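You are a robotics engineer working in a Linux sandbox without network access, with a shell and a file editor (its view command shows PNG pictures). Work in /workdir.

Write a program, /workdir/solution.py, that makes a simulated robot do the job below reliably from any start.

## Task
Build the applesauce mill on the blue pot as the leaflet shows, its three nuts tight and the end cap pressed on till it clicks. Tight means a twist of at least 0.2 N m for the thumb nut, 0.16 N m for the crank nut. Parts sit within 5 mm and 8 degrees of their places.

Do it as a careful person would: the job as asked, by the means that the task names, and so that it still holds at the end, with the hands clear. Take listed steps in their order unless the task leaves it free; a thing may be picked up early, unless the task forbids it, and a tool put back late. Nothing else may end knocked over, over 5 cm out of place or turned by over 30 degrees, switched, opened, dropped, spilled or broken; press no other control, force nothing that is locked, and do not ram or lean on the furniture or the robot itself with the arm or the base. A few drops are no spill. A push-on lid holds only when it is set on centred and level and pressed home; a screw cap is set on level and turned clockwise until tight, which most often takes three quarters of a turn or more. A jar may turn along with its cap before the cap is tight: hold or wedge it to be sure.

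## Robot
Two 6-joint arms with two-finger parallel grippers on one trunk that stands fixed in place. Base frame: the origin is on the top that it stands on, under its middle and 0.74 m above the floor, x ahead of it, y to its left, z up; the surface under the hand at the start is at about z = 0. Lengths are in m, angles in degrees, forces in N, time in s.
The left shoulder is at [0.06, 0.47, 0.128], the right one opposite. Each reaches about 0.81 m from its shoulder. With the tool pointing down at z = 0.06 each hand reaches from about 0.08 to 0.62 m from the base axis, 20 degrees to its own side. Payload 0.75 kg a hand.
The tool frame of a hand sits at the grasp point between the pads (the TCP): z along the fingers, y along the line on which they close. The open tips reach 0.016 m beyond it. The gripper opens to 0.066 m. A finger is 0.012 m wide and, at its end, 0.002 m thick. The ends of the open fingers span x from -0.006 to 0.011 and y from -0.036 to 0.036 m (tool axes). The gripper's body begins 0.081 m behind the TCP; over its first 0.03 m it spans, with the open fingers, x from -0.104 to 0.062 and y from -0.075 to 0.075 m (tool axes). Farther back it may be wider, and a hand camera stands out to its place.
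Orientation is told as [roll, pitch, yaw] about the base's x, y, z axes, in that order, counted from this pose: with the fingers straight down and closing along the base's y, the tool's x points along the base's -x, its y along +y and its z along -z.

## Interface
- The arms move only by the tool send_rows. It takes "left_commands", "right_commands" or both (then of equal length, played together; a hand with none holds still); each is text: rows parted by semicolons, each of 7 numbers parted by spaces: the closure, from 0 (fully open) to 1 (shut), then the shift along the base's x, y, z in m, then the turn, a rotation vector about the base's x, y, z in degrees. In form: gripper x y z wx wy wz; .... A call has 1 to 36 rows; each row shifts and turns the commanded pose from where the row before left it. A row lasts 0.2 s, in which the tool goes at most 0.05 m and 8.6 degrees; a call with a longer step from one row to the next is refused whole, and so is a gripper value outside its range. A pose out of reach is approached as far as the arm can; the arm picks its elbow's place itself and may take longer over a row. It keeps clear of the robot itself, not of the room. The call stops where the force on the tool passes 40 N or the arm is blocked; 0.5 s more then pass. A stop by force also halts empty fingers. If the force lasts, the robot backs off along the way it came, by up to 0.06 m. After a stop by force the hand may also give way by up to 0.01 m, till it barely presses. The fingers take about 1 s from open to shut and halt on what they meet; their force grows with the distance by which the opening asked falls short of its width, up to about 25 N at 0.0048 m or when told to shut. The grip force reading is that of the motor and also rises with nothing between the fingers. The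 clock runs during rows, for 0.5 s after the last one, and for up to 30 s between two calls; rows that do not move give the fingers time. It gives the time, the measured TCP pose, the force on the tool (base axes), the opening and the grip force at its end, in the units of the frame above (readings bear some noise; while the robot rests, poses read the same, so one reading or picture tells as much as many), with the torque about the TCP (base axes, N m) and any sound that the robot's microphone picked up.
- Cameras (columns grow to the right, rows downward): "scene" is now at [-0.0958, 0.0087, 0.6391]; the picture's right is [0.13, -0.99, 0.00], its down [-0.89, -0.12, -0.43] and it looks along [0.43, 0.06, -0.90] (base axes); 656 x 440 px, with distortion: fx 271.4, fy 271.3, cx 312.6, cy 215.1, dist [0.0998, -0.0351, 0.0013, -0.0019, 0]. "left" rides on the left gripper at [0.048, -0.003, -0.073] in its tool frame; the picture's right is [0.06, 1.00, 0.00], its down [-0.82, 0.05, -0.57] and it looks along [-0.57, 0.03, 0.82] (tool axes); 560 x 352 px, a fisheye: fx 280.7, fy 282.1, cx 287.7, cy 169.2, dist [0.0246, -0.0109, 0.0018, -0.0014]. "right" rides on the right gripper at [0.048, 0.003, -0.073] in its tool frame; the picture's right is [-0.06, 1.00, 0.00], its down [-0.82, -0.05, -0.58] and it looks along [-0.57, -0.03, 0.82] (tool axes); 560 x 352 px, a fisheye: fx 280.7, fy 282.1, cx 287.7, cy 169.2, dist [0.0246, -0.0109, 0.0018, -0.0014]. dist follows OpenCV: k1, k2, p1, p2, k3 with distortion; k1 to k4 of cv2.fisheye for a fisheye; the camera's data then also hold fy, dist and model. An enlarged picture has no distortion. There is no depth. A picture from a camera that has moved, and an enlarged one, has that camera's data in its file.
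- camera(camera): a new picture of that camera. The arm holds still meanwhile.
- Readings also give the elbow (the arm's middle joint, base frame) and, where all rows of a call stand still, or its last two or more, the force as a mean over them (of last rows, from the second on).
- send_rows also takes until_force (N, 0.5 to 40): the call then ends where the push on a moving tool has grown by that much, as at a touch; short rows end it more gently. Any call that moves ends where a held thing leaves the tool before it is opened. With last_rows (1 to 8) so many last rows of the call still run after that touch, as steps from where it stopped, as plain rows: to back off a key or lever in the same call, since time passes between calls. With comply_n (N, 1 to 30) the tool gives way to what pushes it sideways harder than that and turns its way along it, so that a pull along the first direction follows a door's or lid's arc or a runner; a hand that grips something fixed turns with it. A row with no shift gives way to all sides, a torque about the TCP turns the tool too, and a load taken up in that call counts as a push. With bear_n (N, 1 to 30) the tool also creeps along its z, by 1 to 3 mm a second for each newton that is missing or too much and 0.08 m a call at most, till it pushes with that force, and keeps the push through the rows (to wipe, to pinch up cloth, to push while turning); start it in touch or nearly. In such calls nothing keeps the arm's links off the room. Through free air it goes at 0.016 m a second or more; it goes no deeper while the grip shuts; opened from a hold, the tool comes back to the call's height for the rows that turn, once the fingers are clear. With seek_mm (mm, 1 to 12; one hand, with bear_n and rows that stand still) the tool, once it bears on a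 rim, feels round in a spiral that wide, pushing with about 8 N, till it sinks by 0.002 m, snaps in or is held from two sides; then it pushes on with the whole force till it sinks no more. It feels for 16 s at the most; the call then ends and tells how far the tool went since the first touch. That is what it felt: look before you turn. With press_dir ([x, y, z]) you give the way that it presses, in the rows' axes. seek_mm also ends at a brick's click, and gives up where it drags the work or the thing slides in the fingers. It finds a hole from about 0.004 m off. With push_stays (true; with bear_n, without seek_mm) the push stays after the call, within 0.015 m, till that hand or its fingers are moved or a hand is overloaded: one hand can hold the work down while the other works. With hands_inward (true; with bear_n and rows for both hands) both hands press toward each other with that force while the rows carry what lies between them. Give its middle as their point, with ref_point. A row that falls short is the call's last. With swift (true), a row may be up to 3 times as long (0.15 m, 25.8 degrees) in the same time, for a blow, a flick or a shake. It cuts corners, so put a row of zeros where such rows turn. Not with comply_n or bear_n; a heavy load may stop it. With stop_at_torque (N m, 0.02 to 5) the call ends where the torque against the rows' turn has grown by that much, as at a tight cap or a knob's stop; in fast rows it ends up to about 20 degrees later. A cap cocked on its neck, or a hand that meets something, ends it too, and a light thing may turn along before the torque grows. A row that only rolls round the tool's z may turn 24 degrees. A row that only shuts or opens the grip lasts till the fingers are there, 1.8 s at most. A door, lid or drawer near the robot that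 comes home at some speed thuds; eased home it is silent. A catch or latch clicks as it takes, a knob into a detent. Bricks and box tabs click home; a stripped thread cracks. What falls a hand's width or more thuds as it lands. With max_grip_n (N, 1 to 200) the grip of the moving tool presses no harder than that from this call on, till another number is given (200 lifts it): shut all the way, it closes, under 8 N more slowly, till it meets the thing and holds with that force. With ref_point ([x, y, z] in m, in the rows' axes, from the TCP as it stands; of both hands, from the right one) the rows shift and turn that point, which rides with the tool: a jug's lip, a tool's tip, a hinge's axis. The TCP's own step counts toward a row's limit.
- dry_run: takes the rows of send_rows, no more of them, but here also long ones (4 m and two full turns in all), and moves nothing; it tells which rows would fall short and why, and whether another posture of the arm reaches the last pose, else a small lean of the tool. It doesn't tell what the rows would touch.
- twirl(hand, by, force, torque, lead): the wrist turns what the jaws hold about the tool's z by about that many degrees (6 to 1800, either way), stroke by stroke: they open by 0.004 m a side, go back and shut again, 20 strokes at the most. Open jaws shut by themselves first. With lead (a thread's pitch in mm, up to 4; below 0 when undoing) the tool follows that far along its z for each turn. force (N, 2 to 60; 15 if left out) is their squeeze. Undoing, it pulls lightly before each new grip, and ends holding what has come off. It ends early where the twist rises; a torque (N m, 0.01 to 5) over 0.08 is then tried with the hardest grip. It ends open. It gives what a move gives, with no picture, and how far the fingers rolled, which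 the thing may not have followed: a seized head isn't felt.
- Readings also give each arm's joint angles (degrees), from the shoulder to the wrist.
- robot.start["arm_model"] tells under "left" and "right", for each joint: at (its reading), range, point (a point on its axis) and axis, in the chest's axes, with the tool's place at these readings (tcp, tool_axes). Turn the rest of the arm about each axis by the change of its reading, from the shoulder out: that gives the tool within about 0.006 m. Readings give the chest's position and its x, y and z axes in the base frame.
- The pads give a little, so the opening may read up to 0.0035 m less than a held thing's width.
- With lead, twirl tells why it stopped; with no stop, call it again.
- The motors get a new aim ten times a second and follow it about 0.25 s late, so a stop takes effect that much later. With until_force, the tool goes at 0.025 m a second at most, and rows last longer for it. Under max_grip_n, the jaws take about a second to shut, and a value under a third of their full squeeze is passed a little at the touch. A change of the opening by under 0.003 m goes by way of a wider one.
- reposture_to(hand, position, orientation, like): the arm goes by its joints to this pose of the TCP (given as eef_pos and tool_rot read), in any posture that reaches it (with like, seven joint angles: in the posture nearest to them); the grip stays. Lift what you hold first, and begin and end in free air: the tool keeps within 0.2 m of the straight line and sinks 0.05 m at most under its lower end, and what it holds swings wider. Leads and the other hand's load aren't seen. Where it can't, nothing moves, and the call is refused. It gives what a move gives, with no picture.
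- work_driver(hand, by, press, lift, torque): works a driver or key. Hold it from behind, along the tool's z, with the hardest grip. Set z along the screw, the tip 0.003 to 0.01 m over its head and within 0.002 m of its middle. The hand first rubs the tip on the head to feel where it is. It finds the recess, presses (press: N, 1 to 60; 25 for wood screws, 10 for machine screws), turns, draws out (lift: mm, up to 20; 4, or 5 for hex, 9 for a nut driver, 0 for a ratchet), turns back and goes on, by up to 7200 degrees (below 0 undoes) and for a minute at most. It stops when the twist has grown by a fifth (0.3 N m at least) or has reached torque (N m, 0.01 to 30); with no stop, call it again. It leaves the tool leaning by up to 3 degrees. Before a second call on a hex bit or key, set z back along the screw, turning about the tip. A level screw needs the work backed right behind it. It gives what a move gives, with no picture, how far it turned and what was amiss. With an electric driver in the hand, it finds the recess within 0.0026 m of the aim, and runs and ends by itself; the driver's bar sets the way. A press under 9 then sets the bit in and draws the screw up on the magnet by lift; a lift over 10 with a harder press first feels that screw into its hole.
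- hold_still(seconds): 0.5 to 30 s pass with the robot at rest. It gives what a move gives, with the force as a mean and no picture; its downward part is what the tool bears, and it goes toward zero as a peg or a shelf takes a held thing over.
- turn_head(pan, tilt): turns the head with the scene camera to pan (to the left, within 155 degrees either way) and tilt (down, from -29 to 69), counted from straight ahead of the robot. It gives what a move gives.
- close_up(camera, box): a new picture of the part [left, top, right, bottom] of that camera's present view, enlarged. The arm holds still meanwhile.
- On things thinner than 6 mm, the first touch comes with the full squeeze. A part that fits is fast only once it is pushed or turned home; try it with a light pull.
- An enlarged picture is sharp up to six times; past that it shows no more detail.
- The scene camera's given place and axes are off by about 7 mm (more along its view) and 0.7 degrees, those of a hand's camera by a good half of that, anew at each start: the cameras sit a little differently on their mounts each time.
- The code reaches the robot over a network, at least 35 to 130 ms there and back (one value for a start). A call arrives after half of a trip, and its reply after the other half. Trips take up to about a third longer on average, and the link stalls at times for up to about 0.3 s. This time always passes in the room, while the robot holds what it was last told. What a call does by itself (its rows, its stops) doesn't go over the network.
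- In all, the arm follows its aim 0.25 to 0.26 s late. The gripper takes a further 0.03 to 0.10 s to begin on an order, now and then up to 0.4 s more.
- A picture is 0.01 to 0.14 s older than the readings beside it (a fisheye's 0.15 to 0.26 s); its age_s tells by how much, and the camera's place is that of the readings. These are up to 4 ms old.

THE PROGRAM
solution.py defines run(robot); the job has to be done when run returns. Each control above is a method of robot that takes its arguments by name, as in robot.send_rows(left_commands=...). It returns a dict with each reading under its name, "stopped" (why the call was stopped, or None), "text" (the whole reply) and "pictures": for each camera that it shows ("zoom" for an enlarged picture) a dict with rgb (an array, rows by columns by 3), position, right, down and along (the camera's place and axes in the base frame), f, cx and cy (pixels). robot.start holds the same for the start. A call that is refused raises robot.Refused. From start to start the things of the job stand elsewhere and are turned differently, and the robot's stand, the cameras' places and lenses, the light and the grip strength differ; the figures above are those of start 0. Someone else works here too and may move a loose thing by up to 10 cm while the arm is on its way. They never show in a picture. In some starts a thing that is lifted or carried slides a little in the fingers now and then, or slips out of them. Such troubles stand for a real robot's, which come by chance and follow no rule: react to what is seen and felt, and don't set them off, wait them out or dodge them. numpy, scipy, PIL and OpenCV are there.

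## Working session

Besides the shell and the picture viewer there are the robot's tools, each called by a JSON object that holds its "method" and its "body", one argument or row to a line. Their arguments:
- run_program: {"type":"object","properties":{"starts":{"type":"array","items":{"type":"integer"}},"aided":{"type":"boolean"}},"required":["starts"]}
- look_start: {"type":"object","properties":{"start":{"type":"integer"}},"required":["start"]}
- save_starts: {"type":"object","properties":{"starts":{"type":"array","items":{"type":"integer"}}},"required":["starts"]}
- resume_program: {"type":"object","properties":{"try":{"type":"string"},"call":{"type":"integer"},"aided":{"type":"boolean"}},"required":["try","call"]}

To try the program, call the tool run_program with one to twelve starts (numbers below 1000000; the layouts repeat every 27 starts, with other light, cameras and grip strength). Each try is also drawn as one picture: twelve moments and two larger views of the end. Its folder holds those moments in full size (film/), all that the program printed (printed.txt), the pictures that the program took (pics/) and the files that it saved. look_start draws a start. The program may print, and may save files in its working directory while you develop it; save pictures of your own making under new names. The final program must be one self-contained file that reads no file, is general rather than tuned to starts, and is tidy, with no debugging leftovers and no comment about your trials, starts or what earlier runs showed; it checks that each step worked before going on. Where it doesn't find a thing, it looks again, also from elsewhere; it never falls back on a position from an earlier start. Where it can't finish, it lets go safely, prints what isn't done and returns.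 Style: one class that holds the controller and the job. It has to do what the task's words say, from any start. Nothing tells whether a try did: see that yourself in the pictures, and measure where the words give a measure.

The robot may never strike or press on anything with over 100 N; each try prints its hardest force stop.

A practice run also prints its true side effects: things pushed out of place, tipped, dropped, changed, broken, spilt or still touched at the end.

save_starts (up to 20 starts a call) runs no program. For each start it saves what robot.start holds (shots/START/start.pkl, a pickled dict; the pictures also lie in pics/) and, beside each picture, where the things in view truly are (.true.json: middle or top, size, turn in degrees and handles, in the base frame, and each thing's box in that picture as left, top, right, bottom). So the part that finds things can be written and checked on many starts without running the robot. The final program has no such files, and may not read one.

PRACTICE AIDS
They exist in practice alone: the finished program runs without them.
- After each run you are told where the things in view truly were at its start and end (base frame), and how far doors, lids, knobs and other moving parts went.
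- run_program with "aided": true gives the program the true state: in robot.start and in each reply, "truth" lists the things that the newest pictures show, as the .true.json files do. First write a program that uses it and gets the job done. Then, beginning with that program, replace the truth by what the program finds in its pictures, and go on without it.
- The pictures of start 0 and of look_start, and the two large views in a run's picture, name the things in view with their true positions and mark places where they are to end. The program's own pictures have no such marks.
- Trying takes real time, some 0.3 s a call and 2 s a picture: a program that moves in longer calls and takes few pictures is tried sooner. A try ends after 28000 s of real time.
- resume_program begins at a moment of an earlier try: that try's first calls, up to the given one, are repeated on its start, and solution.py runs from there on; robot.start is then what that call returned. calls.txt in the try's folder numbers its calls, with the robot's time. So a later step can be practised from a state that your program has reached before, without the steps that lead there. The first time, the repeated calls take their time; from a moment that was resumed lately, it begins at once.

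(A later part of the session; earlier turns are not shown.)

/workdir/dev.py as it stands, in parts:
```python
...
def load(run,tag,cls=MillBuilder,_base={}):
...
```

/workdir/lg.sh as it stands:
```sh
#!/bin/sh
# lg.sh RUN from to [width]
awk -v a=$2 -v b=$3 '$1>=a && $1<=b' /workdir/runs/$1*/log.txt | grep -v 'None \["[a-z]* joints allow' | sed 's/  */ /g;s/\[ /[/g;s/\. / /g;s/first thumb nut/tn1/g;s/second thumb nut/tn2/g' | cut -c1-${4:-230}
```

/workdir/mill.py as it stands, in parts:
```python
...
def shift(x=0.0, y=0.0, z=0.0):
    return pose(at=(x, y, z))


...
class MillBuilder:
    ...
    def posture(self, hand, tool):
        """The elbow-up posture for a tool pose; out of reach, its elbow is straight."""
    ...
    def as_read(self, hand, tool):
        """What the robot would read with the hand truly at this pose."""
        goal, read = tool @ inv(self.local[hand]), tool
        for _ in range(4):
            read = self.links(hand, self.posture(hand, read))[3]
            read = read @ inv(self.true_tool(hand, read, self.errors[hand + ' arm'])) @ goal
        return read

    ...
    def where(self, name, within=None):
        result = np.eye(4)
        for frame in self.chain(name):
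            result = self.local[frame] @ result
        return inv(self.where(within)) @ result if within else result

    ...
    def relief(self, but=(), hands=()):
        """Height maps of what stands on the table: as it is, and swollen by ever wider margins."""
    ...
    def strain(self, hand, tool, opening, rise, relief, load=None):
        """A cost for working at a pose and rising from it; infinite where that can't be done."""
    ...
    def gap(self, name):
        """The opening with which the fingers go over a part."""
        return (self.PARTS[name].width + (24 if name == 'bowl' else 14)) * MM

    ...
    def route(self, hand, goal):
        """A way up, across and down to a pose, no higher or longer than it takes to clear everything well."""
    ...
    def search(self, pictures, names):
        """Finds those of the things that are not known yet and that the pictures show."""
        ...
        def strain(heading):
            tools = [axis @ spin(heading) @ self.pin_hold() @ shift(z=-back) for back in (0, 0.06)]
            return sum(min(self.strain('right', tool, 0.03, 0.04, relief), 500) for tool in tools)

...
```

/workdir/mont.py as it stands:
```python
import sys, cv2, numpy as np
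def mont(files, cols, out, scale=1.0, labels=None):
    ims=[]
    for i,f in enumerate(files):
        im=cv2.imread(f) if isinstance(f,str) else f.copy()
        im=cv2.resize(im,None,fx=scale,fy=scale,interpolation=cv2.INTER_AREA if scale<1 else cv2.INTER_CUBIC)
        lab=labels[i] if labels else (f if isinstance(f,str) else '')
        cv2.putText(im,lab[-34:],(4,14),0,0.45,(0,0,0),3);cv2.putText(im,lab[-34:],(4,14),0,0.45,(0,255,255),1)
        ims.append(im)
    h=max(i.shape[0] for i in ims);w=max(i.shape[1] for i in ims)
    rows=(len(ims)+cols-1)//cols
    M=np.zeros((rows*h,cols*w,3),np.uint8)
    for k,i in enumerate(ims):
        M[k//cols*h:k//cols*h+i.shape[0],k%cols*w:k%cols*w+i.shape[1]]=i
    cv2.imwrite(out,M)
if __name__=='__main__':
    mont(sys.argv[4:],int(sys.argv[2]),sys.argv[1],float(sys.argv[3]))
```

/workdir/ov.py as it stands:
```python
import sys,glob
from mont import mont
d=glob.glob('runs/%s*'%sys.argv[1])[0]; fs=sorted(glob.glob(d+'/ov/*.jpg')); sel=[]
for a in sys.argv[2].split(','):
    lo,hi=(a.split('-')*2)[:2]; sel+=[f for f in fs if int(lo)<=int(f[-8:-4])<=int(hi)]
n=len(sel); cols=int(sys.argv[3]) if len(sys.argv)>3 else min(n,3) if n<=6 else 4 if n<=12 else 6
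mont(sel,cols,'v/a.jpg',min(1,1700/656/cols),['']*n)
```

View /workdir/v/a.jpg

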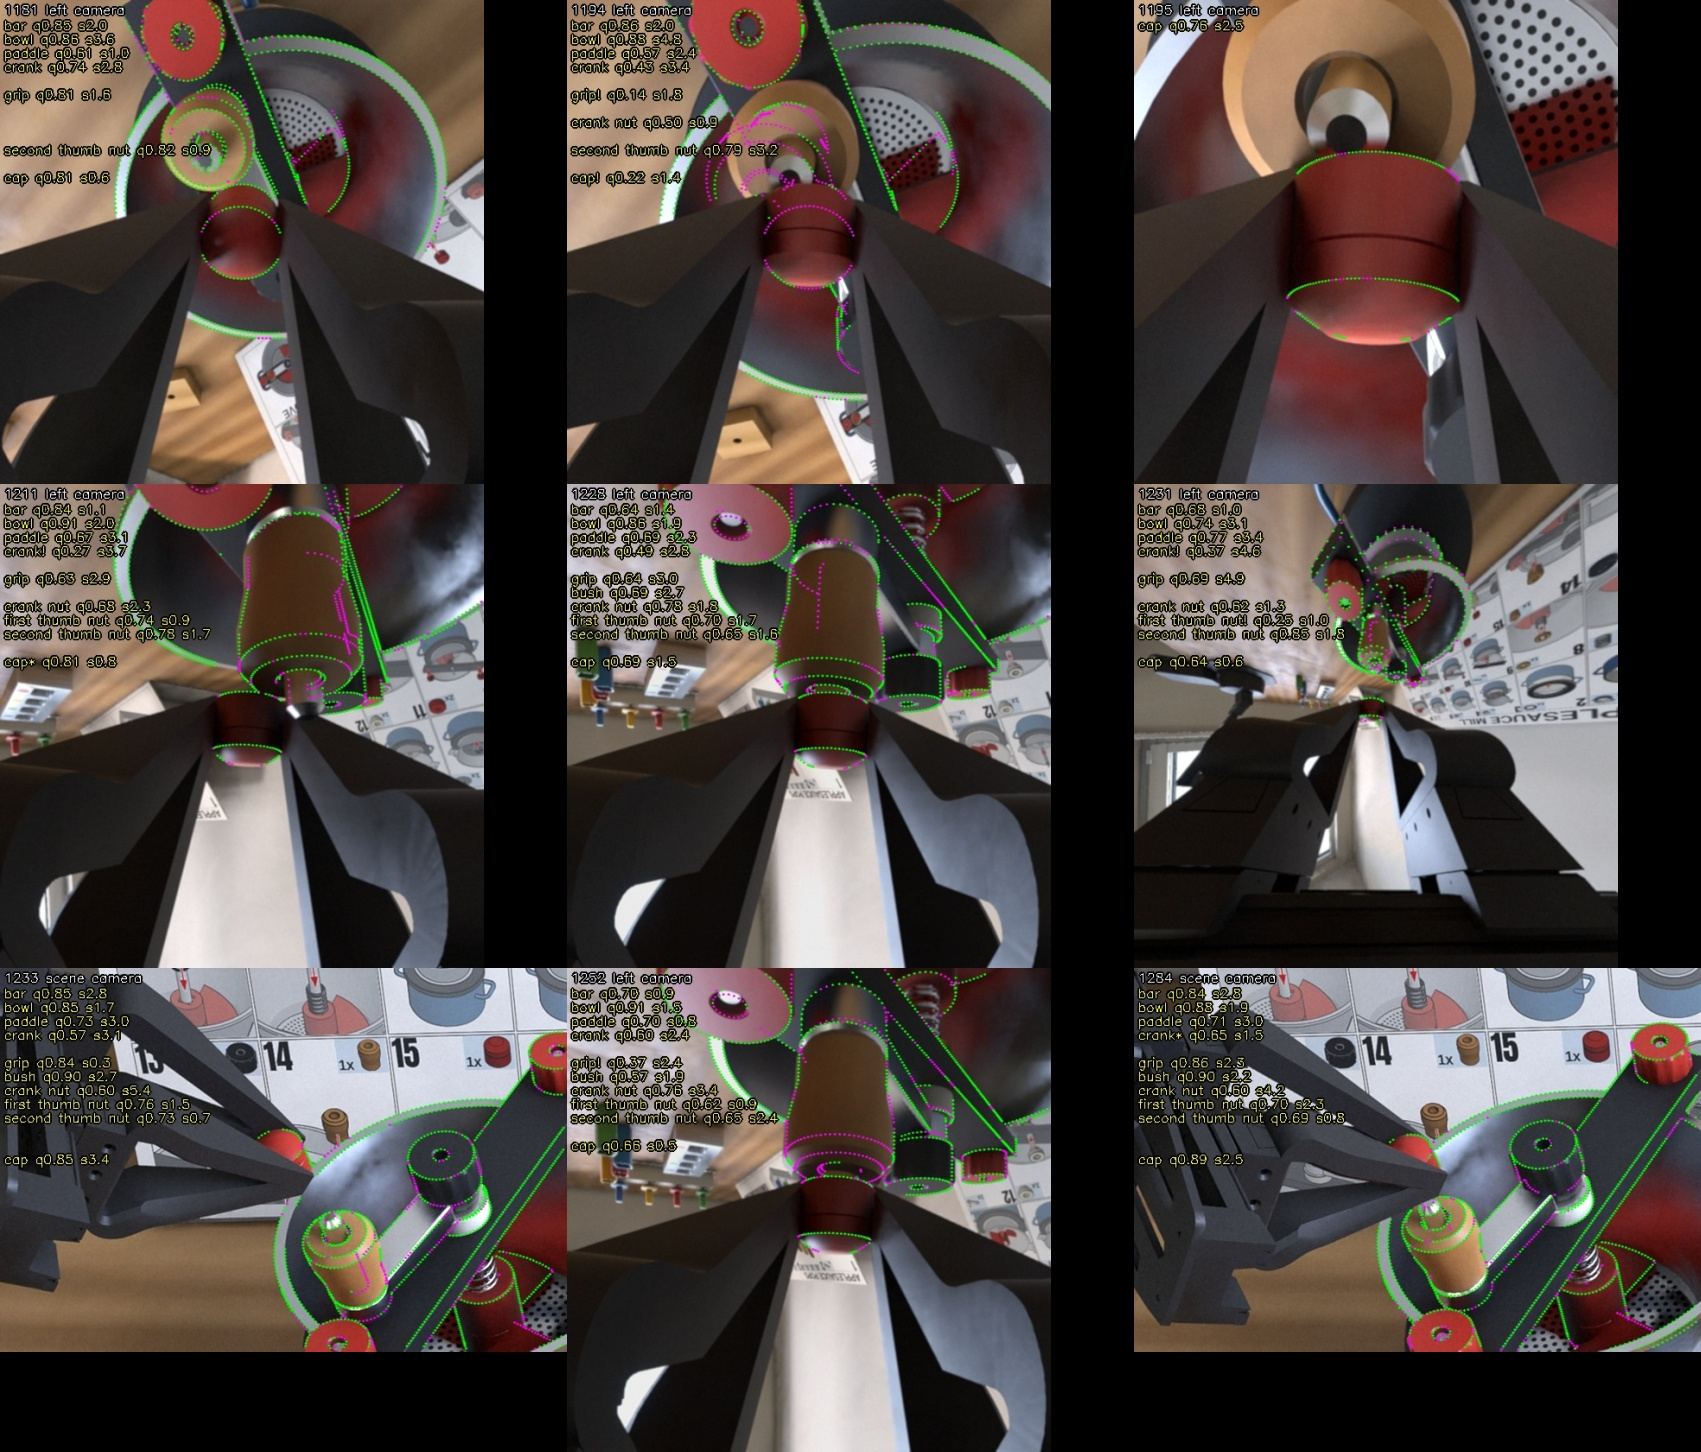

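```bash
cd /workdir && ./lg.sh 041_start312 1366 1402 260 | grep -v PIC | head -70; grep -A14 "^1384 .*MISHAP" runs/041_start312/log.txt | cut -c1-150
```

```text
1366 1888 REFIND crank [0 -0 0.] 1.5s
1366 1888 off [-0.84 0.18 4.15 -0.13 -1.29 1.22]
1367 1891 mv l 4 err [0.3 0.5 -5.7] lead [-0.1 -1.2 -0.8 1.6 0 -1.8] F [-0.4, -2.4, -6.1] op 0.0167 off [-0.2 0 11.3 0.4 -1 1.1]
1367 1891 MISHAP RuntimeError('the cap does not go onto its seat')
1367 1891 SAVE mishap 1367 wall 3941
1370 1895 mv l 3 err [-0.6 -0.3 -2.1] lead [-0.2 -0.7 -0.4 0.1 0.1 -0.1] F [-0.2, -0.8, -7.4] op 0.0167
1371 1900 mv l 18 err [-1.8 2.8 1.8] lead [-0.2 -0.5 -0.1 -0.1 -0.1 -0.1] F [-0.6, -0.8, -5.8] op 0.0168
1380 1903 REVIEW 5s []
1383 1912 TEXT send_rows None ["left hand out of reach, approached as far as the arm can: row 29 (row 29: the arm can't take that pose from this posture; short by 0.012 m and 3.0 degrees)"]
1384 1912 MISHAP RuntimeError('the left arm falls short of its goal')
1384 1912 SAVE mishap 1384 wall 3971
1387 1922 mv l 28 err [0.6 1.3 0.4] lead [-0.1 -0.6 -0 0.1 -0 -0.1] F [2.9, 0.5, -4.3] op 0.0168
1396 1925 REVIEW 4s []
1399 1934 TEXT send_rows None ["left hand out of reach, approached as far as the arm can: row 29 (row 29: the arm can't take that pose from this posture; short by 0.014 m and 3.0 degrees)"]
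1400 1935 MISHAP RuntimeError('the left arm falls short of its goal')
1400 1935 SAVE mishap 1400 wall 4004
1384 1912 MISHAP RuntimeError('the left arm falls short of its goal')
1384 1912 SAVE mishap 1384 wall 3971
Traceback (most recent call last):
  File "/workdir/mill.py", line 1887, in persist
    self.recover()
    ~~~~~~~~~~~~^^
  File "/workdir/mill.py", line 1879, in recover
    self.put_back(hand, name)
    ~~~~~~~~~~~~~^^^^^^^^^^^^
  File "/workdir/mill.py", line 1598, in put_back
    self.set_down(hand, name, self.origin[name])
    ~~~~~~~~~~~~~^^^^^^^^^^^^^^^^^^^^^^^^^^^^^^^
  File "/workdir/mill.py", line 1580, in set_down
    self.travel(hand, shift(z=0.025) @ place @ self.where(hand, name))
    ~~~~~~~~~~~^^^^^^^^^^^^^^^^^^^^^^^^^^^^^^^^^^^^^^^^^^^^^^^^^^^^^^^
```

```bash
cd /workdir && ./lg.sh 041_start318 809 826 220 | grep -v PIC | head -40; for r in runs/04[01]*; do echo $r $(awk '/LINE cap/{f=1;n=0} f&&/ mv /{n++; l=$0} /heard: snap/{if(f){print n; exit}}' $r/log.txt) $(grep -A1 "heard: snap" $r/log.txt | tail -1 | sed 's/  */ /g' | cut -c1-170); done
```

```text
809 1134 off [-0.46 20.8 37.81 0.07 0.08 0.14]
809 1134 STRESS crank 335
809 1134 LINE crank 20
810 1137 mv l 4 err [0 1 -1.3] lead [0.1 1 -0.4 -0 0.2 0.1] F [-13.6, 12.0, -9.0] op 0.0152 off [1.1 -0.3 28.5 0.1 -0.3 0.5]
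811 1138 mv l 1 err [0.5 -0.4 -3.2] lead [-0 0.3 0.1 0 0.1 0 ] F [8.7, -8.6, 6.7] op 0.0152 off [-0.4 -0.4 23.8 0.2 -0 -0 ]
812 1139 mv l 1 err [0.5 -0 -2.5] lead [-0.2 -1 0.4 0 -0.1 -0.1] F [12.3, -11.2, 3.9] op 0.0152 off [0 -0.4 22.4 0.2 -0.3 -0 ]
813 1140 mv l 2 err [-0.8 -0.7 4 ] lead [-0.1 -0.6 0.4 0 0 -0.1] F [13.6, -13.1, 7.2] op 0.0152 off [-0.8 0.8 21.6 -0.3 0.6 -0 ]
814 1142 mv l 2 err [-0.2 -0.6 3.6] lead [0.2 1.3 0.3 0.1 0.2 -0 ] F [6.4, -7.1, 9.7] op 0.0152 off [-0.7 0.2 18.4 -0.5 0.6 -0.2]
815 1143 mv l 2 err [0.1 -0.3 3.3] lead [0.2 1.4 0.4 0.1 0.1 -0.2] F [4.7, -5.2, 9.7] op 0.0152 off [-0.4 -0.2 13 -0.4 0.4 -0.1]
816 1144 mv l 2 err [0.3 -1.1 2.8] lead [0.2 1.3 0.6 0.3 0.1 -0.1] F [6.0, -6.7, 10.6] op 0.0152 off [-1.2 -0.3 7.1 -0.3 0.5 -0.1]
817 1145 mv l 2 err [0.7 -2.2 2.8] lead [0.1 1.1 0.9 0.5 0 -0.2] F [7.6, -11.1, 12.9] op 0.0152 off [-2.4 -0.6 1.2 -0.2 0.7 -0.1]
818 1146 mv l 1 err [0.7 -2.5 3 ] lead [0.1 1.1 0.9 0.4 0 -0.1] F [9.4, -10.7, 13.2] op 0.0152 off [-2.7 -0.6 0.4 -0.3 0.7 -0.1]
819 1146 REFIND crank [0 0 -0.] 1.2s
820 1146 REFIND crank [1 -0 0.] 3.1s
820 1146 off [6.82 -0.71 15.38 -0.82 44.62 1.58]
821 1152 mv l 2 err [0.6 0.6 1 ] lead [0.1 1.3 -0.6 -0.1 0.5 -0.1] F [-13.3, 11.2, -7.6] op 0.0152 off [7.5 -1.3 24.4 -1.2 44.7 1.5]
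821 1152 LINE crank 15.4
822 1154 mv l 8 err [22.4 9.5 -28.5] lead [-0.1 1.1 -0.4 0.1 0.1 0.1] F [-5.1, 9.3, -1.4] op 0.0152 off [7 -22.6 -0.7 -10.3 8.6 -9.7]
823 1156 mv l 5 err [22.6 11.2 -26 ] lead [0.2 1.1 -0.4 0.1 0.2 0.1] F [1.8, -2.8, 9.5] op 0.0152 off [8.9 -22.9 -1.4 -10.7 7.9 -9.5]
824 1158 MISHAP RuntimeError('the left arm falls short of its goal')
824 1158 SAVE mishap 824 wall 2360
runs/040_start296 11 1081 1629 mv l 1 err [-0.8 -0.1 3.2] lead [ 0.2 1.3 0.5 -0. -0.1 -0.1] F [5.1, -10.6, 12.5] op 0.0167 off [ 0.3 2.5 -2.5 -0.2 0.5 -0. ]
runs/040_start301 9 1102 1629 mv l 2 err [ 0.9 -1.2 4. ] lead [ 0.1 1. 0.8 -0. -0.1 -0.2] F [2.7, -2.6, 13.2] op 0.0167 off [-0.7 -1.9 0.8 -0.6 0.1 -0.3]
runs/040_start302 5 1017 1575 mv l 2 err [-0.3 0.5 1.5] lead [-0.2 1.2 0.3 0.2 -0. -0.4] F [4.5, -3.1, 15.1] op 0.0165 off [ 0.3 0.2 -1.5 -0.2 0.2 -0.2]
runs/040_start303 7 1124 1695 mv l 1 err [0.4 0.2 1.1] lead [-0.1 0.9 0.7 0. -0.4 -0. ] F [9.4, -2.6, 15.4] op 0.017 off [ 1.9 2.6 -1.7 -0.5 0.1 -0.1]
runs/040_start304 10 1031 1587 mv l 1 err [0.2 0.6 4.7] lead [-0.1 1.2 0.8 -0.1 -0.5 0.1] F [3.6, -1.1, 14.9] op 0.0166 off [-0.3 0.6 -1.7 0.1 -0.5 -0. ]
runs/040_start305
runs/040_start306 6 1015 1510 mv l 1 err [-1.5 -1.2 2.3] lead [0.3 0.8 0.2 0.3 0.4 0.1] F [-1.7, -2.3, 8.4] op 0.0168 off [-0.4 -2.3 -2.1 -0.9 -0.4 0.1]
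runs/040_start307 6 1130 1643 mv l 2 err [ 0.2 -0.1 0.9] lead [-0.1 1.4 -0.1 -0.3 0.6 0.2] F [4.3, -7.1, 12.8] op 0.0168 off [ 0.5 -0.1 -2.1 -0.4 -0.6 -0. ]
runs/040_start308 10 1075 1596 mv l 1 err [0.2 0.6 2.8] lead [-0.2 0.8 0.6 -0.3 -0.3 0.3] F [4.5, -2.0, 12.9] op 0.0167 off [ 0.9 0.6 -2.8 -0.6 0.2 0.4]
runs/040_start309
runs/040_start310 5 1100 1632 mv l 2 err [1.5 1.4 1.6] lead [-0.4 1.2 0.2 0. 0.1 -0.4] F [4.6, -3.5, 14.3] op 0.0167 off [ 0.2 -2. -1.4 -0.1 0.5 -0. ]
runs/040_start311
runs/041_start305 9 1067 1620 mv l 1 err [0.4 1.1 4.8] lead [-0.2 1.4 0.6 -0.2 -0.3 -0.1] F [-0.3, 3.8, 10.2] op 0.017 off [ 1.1 -0.7 -2.7 -0.6 0.5 0.1]
runs/041_start311 8 1235 1758 mv l 1 err [0.8 0.8 5.4] lead [-0.2 0.8 1. -0.3 -0.5 -0. ] F [3.9, -1.2, 14.3] op 0.017 off [-0.1 -2.2 -1.4 -0.4 0.4 -0.2]
runs/041_start312
runs/041_start313 8 992 1562 mv l 1 err [-0.7 -0.1 3.1] lead [ 0.2 0.8 0.5 0.3 -0.1 0. ] F [-0.6, -6.2, 10.2] op 0.0173 off [ 0.2 1.3 -2. 0.1 0.3 -0. ]
runs/041_start314 8 1008 1501 mv l 1 err [0.6 1.4 4.5] lead [-0.3 1.5 0.4 -0.2 -0. 0.2] F [5.6, -3.9, 17.8] op 0.017 off [ 1.3 1.2 -2.2 -0.5 -0.5 0.2]
runs/041_start315
runs/041_start316 7 1065 1608 mv l 2 err [1.6 1. 0.8] lead [-0.3 0.7 0.7 -0.1 -0.3 -0.3] F [6.9, -1.9, 13.8] op 0.0171 off [ 1.1 -1.5 -2.1 -0.2 -0.2 -0.1]
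runs/041_start317 9 1052 1583 mv l 1 err [-0.3 1.6 5.3] lead [-0.2 1.4 0.2 -0.1 -0. 0. ] F [-0.3, 2.3, 7.5] op 0.0169 off [ 0.7 1.5 -1.7 -1.2 -0.6 0.1]
runs/041_start318 8 1202 1770 mv l 1 err [-0.5 0.8 0.4] lead [-0. 1.1 0.3 0.1 -0.3 0. ] F [7.4, -9.4, 15.8] op 0.0166 off [ 1.6 6.7 -2.1 -0.1 -0. 0.3]
runs/041_start319 9 1155 1556 mv l 1 err [ 1.7 -0.1 3.5] lead [-0.3 0.4 0.9 -0.2 -0.3 -0. ] F [4.9, -1.5, 11.6] op 0.017 off [ 2.6 2.2 -1.2 0.3 -1.2 0.1]
runs/041_start320 6 1068 1494 mv l 1 err [-0.4 1. 1.6] lead [-0.2 1. 0.5 0. -0.5 -0.4] F [4.4, -1.7, 14.2] op 0.017 off [ 0.6 1.8 -1. -0.1 -0.1 -0.2]
runs/041_start321 7 1134 1698 mv l 1 err [ 1.2 -0.4 1.7] lead [-0.2 0.8 0.6 0.2 -0.2 -0.1] F [0.3, -2.3, 14.0] op 0.0168 off [-0.7 2.4 -1.9 -0.6 -0.8 0. ]
```

```bash
cd /workdir && cat > t7.py <<'EOF'
from dev import *
m=load('041_start312',1382)
s=load('041_start312','mishap_1384'); m.unknown=s.unknown; m.lens=s.lens
print(m.local['cap'].round(3), m.aim['left'], s.aim['left'], s.posture('left',s.read['left']), s.origin['cap'].round(3))
goal=shift(z=0.025)@s.origin['cap']@m.where('left','cap')
print('goal',m.posture('left',goal), m.strain('left',s.origin['cap']@m.where('left','cap'),m.gap('cap'),.03,m.relief()))
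for t in m.route('left',goal): print(m.posture('left',t), m.posture('left',m.as_read('left',t)))
EOF
OMP_NUM_THREADS=1 python3 t7.py;  python3 ov.py 041_start318 809,819,820 3
```

```text
[[-0.12  0.55 -0.82  0.01]
 [ 0.97  0.23  0.01 -0.  ]
 [ 0.2  -0.8  -0.57  0.01]
 [ 0.    0.    0.    1.  ]] [ 31.09 -12.71  92.91   2.2  100.69  -0.2 ] [ -73.37   25.16  122.11 -171.96   25.67  173.82] [-73.53   7.53 114.91 -46.52   5.25  50.9 ] [[ 1.    0.   -0.    0.18]
 [-0.    1.    0.    0.03]
 [ 0.   -0.    1.    0.  ]
 [ 0.    0.    0.    1.  ]]
goal [ -73.11   25.13  122.22 -173.72   23.04  176.73] inf
[ 26.8  -11.27  93.58   0.16  95.17  -0.15] [ 26.81 -11.17  93.75   1.94  97.63   0.34]
[ 22.45 -10.79  93.95  -0.12  92.03   0.22] [ 22.46 -10.7   94.12   1.65  94.5    0.71]
[ 18.11 -10.32  94.32  -0.4   88.88   0.59] [ 18.12 -10.22  94.49   1.37  91.36   1.08]
[13.77 -9.84 94.69 -0.68 85.74  0.96] [13.77 -9.75 94.86  1.09 88.22  1.45]
[ 9.42 -9.37 95.06 -0.97 82.59  1.33] [ 9.43 -9.28 95.23  0.81 85.08  1.82]
[ 5.08 -8.9  95.43 -1.25 79.45  1.7 ] [ 5.09 -8.8  95.6   0.52 81.94  2.19]
[ 0.73 -8.42 95.8  -1.53 76.3   2.07] [ 0.74 -8.33 95.97  0.24 78.8   2.56]
[-3.61 -7.95 96.17 -1.81 73.16  2.44] [-3.6  -7.86 96.34 -0.04 75.66  2.93]
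[-7.95 -7.48 96.54 -2.1  70.01  2.81] [-7.94 -7.38 96.71 -0.32 72.52  3.3 ]
[-12.3   -7.    96.91  -2.38  66.87   3.18] [-12.29  -6.91  97.08  -0.61  69.38   3.67]
[-16.64  -6.53  97.28  -2.66  63.72   3.55] [-16.63  -6.44  97.45  -0.89  66.24   4.04]
[-20.99  -6.05  97.65  -2.94  60.58   3.92] [-20.98  -5.96  97.82  -1.17  63.1    4.41]
[-25.33  -5.58  98.02  -3.23  57.44   4.29] [-25.32  -5.49  98.19  -1.45  59.96   4.78]
[-29.67  -5.11  98.39  -3.51  54.29   4.66] [-29.66  -5.01  98.56  -1.74  56.82   5.15]
[-34.02  -4.63  98.76  -3.79  51.15   5.03] [-34.01  -4.54  98.93  -2.02  53.68   5.52]
[-38.36  -4.16  99.13  -4.07  48.     5.4 ] [-38.35  -4.07  99.3   -2.3   50.54   5.89]
[-42.71  -3.68  99.5   -4.36  44.86   5.77] [-42.7   -3.59  99.67  -2.58  47.4    6.26]
[-47.05  -3.21  99.87  -4.64  41.71   6.14] [-47.04  -3.12 100.04  -2.87  44.26   6.63]
[-51.39  -2.74 100.24  -4.92  38.57   6.51] [-51.38  -2.65 100.4   -3.15  41.12   7.  ]
[-55.74  -2.26 100.61  -5.21  35.42   6.88] [-55.73  -2.17 100.77  -3.43  37.98   7.37]
[-60.08  -1.79 100.97  -5.49  32.28   7.25] [-60.07  -1.7  101.14  -3.71  34.84   7.74]
[-64.42  -1.32 101.34  -5.77  29.13   7.62] [-64.42  -1.23 101.51  -3.99  31.7    8.11]
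[-68.77  -0.84 101.71  -6.05  25.99   7.99] [-68.76  -0.75 101.88  -4.28  28.56   8.47]
[-73.11  -0.37 102.08  -6.34  22.84   8.36] [-73.1   -0.28 102.25  -4.56  25.42   8.84]
[-73.11   0.79 105.75  -7.94  18.05  10.07] [-73.1    0.87 105.91  -6.17  20.63  10.56]
[-73.11   2.35 109.09 -10.8   13.21  13.04] [-73.1    2.44 109.23  -9.02  15.79  13.52]
[-73.11   4.34 112.1  -17.14   8.36  19.48] [-73.1    4.43 112.22 -15.36  10.93  19.97]
[-73.11   6.77 114.75 -40.17   3.81  42.62] [-73.1    6.85 114.85 -38.39   6.38  43.11]
[ -73.11    9.63  117.05 -132.37    3.32  134.93] [ -73.1     9.71  117.12 -130.62    5.89  135.45]
[ -73.11   12.92  118.96 -161.69    7.84  164.36] [ -73.1    13.    119.   -159.92   10.38  164.86]
[ -73.11   16.62  120.46 -168.93   12.89  171.72] [ -73.1    16.7   120.48 -167.16   15.41  172.21]
[ -73.11   20.71  121.56 -172.03   18.    174.93] [ -73.1    20.78  121.54 -170.26   20.5   175.42]
[ -73.11   25.13  122.22 -173.72   23.04  176.73] [ -73.1    25.2   122.16 -171.94   25.51  177.22]
```

View /workdir/v/a.jpg

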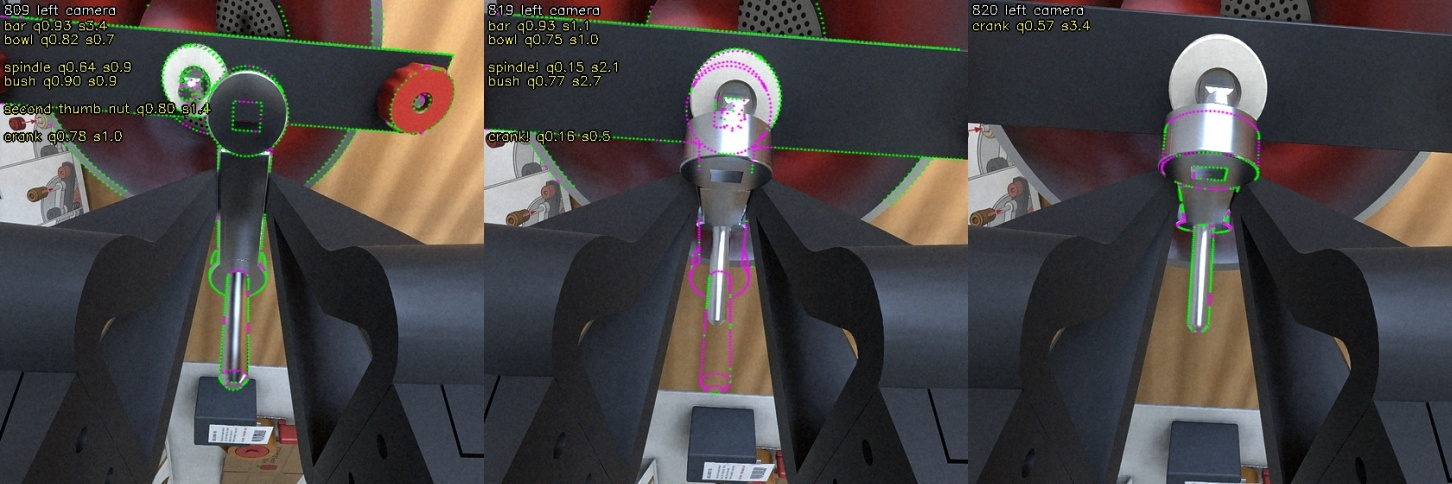

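```bash
cd /workdir && cat > by.py <<'EOF'
import sys,glob,re
w=lambda a:(a+90)%180-90
for d in sorted(sum([glob.glob('/workdir/runs/%s*'%r) for r in sys.argv[1:]],[])):
    out=[]; pot=None; stage=''; on=False
    for l in open(d+'/log.txt'):
        m=re.search(r'SAVE (.+) wall',l)
        if m: stage=m[1]
        if 'tighten second' in stage: on=True
        m=re.search(r'TRUE (pot|bowl|bar) .*?yaw (\S+) .*est.* yaw (\S+)',l)
        if m and m[1]=='pot': pot=float(m[2]),float(m[3])
        if m and m[1]=='bar' and pot and on: out.append('%s %+.0f(%+.0f)'%(stage.replace('tighten ','T').replace('held ','').replace('second thumb nut','2').replace('crank nut','cn').replace('revolve ','R'),w(float(m[2])-pot[0]),w(float(m[3])-pot[1])))
        if 'REVOLVE bar' in l: out.append('['+l.split('REVOLVE bar')[1].strip()+']')
    print(d[-3:],' '.join(out),'| pot err %+.1f'%w(pot[1]-pot[0]) if pot else '')
EOF
python3 by.py 039 040 041
```

```text
283 T2 -71(-69) [20 90] bush -2(-0) crank -2(-1) | pot err -0.9
286 T2 +21(+32) [10 -11] bush +1(+0) crank +1(+0) cn +1(+0) Rcrank +0(-0) grip +0(+0) cap +0(+0) press +0(+0) | pot err +0.6
291 T2 +15(+20) [-154 -174] bush +1(+1) crank +1(+1) cn +1(+2) Rcrank +1(-7) grip +1(-7) cap +1(-6) press +1(-6) | pot err +7.8
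292 T2 -52(-50) [32 82] bush -2(-1) crank -2(-1) cn -2(-1) Rcrank -3(-2) grip -1(-1) cap -1(-1) press -1(-1) | pot err -0.7
293  
294 T2 -84(-83) [9 92] bush -2(-1) crank -2(-2) cn -2(-2) Rcrank -3(-2) grip -3(-2) cap -3(-2) press -3(-2) | pot err +0.0
295 T2 +7(+7) [14 7] bush +1(+1) crank +1(+0) cn +1(+1) Rcrank +0(+0) grip +0(+0) cap +0(+0) press +0(+0) | pot err -0.9
296 T2 +5(+6) [-153 -159] bush -1(+1) crank -1(+0) cn -1(+0) | pot err -0.3
297 T2 -73(-72) [-158 -86] bush -2(-2) crank -2(-2) cn -2(-2) Rcrank -3(-2) grip -3(-2) cap -3(-3) press -3(-3) | pot err -0.2
298 T2 -62(-60) [-150 -90] bush -1(+0) crank -1(-0) cn -1(-0) Rcrank -3(-1) grip -2(-0) cap -2(-0) press -2(-0) | pot err -0.9
299 T2 +34(+33) [-148 -182] bush +1(+1) crank +1(+1) cn +1(+1) Rcrank +0(+0) grip +1(+1) cap +1(+1) press +1(+1) | pot err -0.6
300 T2 +26(+27) [23 -4] bush +1(+1) crank +1(+1) cn +1(+1) Rcrank -1(-1) grip -1(-1) cap -1(-1) press -1(-1) | pot err +0.5
296 T2 +14(+14) [-145 -160] bush +0(+0) crank +0(+0) cn +0(+0) Rcrank -2(-1) grip -1(-1) cap -1(-0) press -1(-0) | pot err -0.4
301 T2 -70(-67) [21 89] bush -3(-2) crank -3(-2) cn -3(-2) Rcrank -5(-3) grip -6(-5) cap -6(-5) press -6(-5) | pot err -1.0
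302 T2 -75(-74) [24 99] bush -1(-1) crank -1(-1) cn -1(-1) Rcrank -2(-1) grip -1(-1) cap -1(-1) press -1(-1) | pot err -0.6
303 T2 -22(-22) [50 72] bush -1(-2) crank -1(-2) cn -1(-2) Rcrank +0(-1) grip +0(-1) cap +0(-1) press +0(-1) | pot err +1.0
304 T2 -73(-72) [-160 -89] bush -3(-2) crank -3(-3) cn -3(-3) Rcrank -5(-4) grip -5(-4) cap -5(-4) press -5(-4) | pot err -0.8
305 T2 -58(-56) [-155 -98] bush -1(-1) crank +0(-1) cn +0(-1) Rcrank -1(-1) | pot err +0.3
306 T2 +28(+27) [-154 -181] bush +1(+0) crank +1(+0) cn +1(+0) Rcrank +0(-0) grip +0(-0) cap +0(-0) press +0(-0) | pot err +0.8
307 T2 +25(+25) [-153 -178] bush +0(+0) crank +0(+0) cn +0(+1) Rcrank +0(+0) grip +0(+1) cap +0(+0) press +0(+0) | pot err -0.4
308 T2 -56(-55) [-145 -89] bush -2(-2) crank -2(-2) cn -2(-2) Rcrank -2(-2) grip -1(-1) cap -1(-1) press -1(-1) | pot err -0.3
309  
310 T2 -69(-68) [22 90] bush -1(-1) crank -1(-1) cn -1(-1) Rcrank -2(-2) grip -2(-1) cap -2(-1) press -2(-1) | pot err +0.0
311  | pot err -0.3
305 T2 -62(-60) [-157 -97] bush -2(-2) crank -2(-2) cn -2(-2) Rcrank -1(-1) grip +0(-1) cap +0(-0) press +0(-0) | pot err +0.5
311 T2 -59(-59) [-148 -90] bush +0(-1) crank +0(-1) cn +0(-1) Rcrank -4(-4) grip -4(-4) cap -4(-4) press -4(-4) | pot err +0.4
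312 T2 +64(+65) [-137 -201] bush +0(-0) crank +0(-0) cn +0(+0) Rcrank +0(+0) grip +0(-0) | pot err -0.3
313 T2 +34(+35) [23 -11] bush +1(+1) crank +1(+1) cn +1(+1) Rcrank +2(+1) grip +1(+1) cap +1(+1) press +1(+1) | pot err +0.7
314 T2 -57(-56) [-151 -95] bush -2(-2) crank -2(-1) cn -2(-1) Rcrank -2(-2) grip -2(-2) cap -2(-2) press -2(-2) | pot err +0.0
315  | pot err +0.7
316 T2 -59(-58) [29 87] bush -3(-2) crank -3(-3) cn -3(-3) Rcrank -5(-4) grip -3(-2) cap -3(-2) press -3(-2) | pot err -1.1
317 T2 -56(-55) [-144 -88] bush +0(-0) crank +0(-0) cn +0(-0) Rcrank -6(-1) grip -6(-6) cap -6(-5) press -6(-5) | pot err -0.3
318 T2 +27(+29) [31 3] bush +1(+0) crank +1(-0) cn +1(-0) Rcrank -6(-6) grip -5(-5) cap -5(-5) press -5(-5) | pot err +0.6
319 T2 -49(-49) [-146 -97] bush -2(-1) crank -2(-1) cn -1(-2) Rcrank -5(-5) grip -5(-5) cap -5(-5) press -5(-5) | pot err -0.2
320 T2 -59(-58) [-147 -89] bush -2(-1) crank -2(-1) cn -2(-1) Rcrank -3(-2) grip -3(-2) cap -3(-2) press -3(-2) | pot err -1.2
321 T2 -87(-85) [7 93] bush -1(-1) crank -1(-1) cn -1(-1) Rcrank -1(-1) grip -2(-2) cap -2(-2) press -2(-2) | pot err +1.0
```

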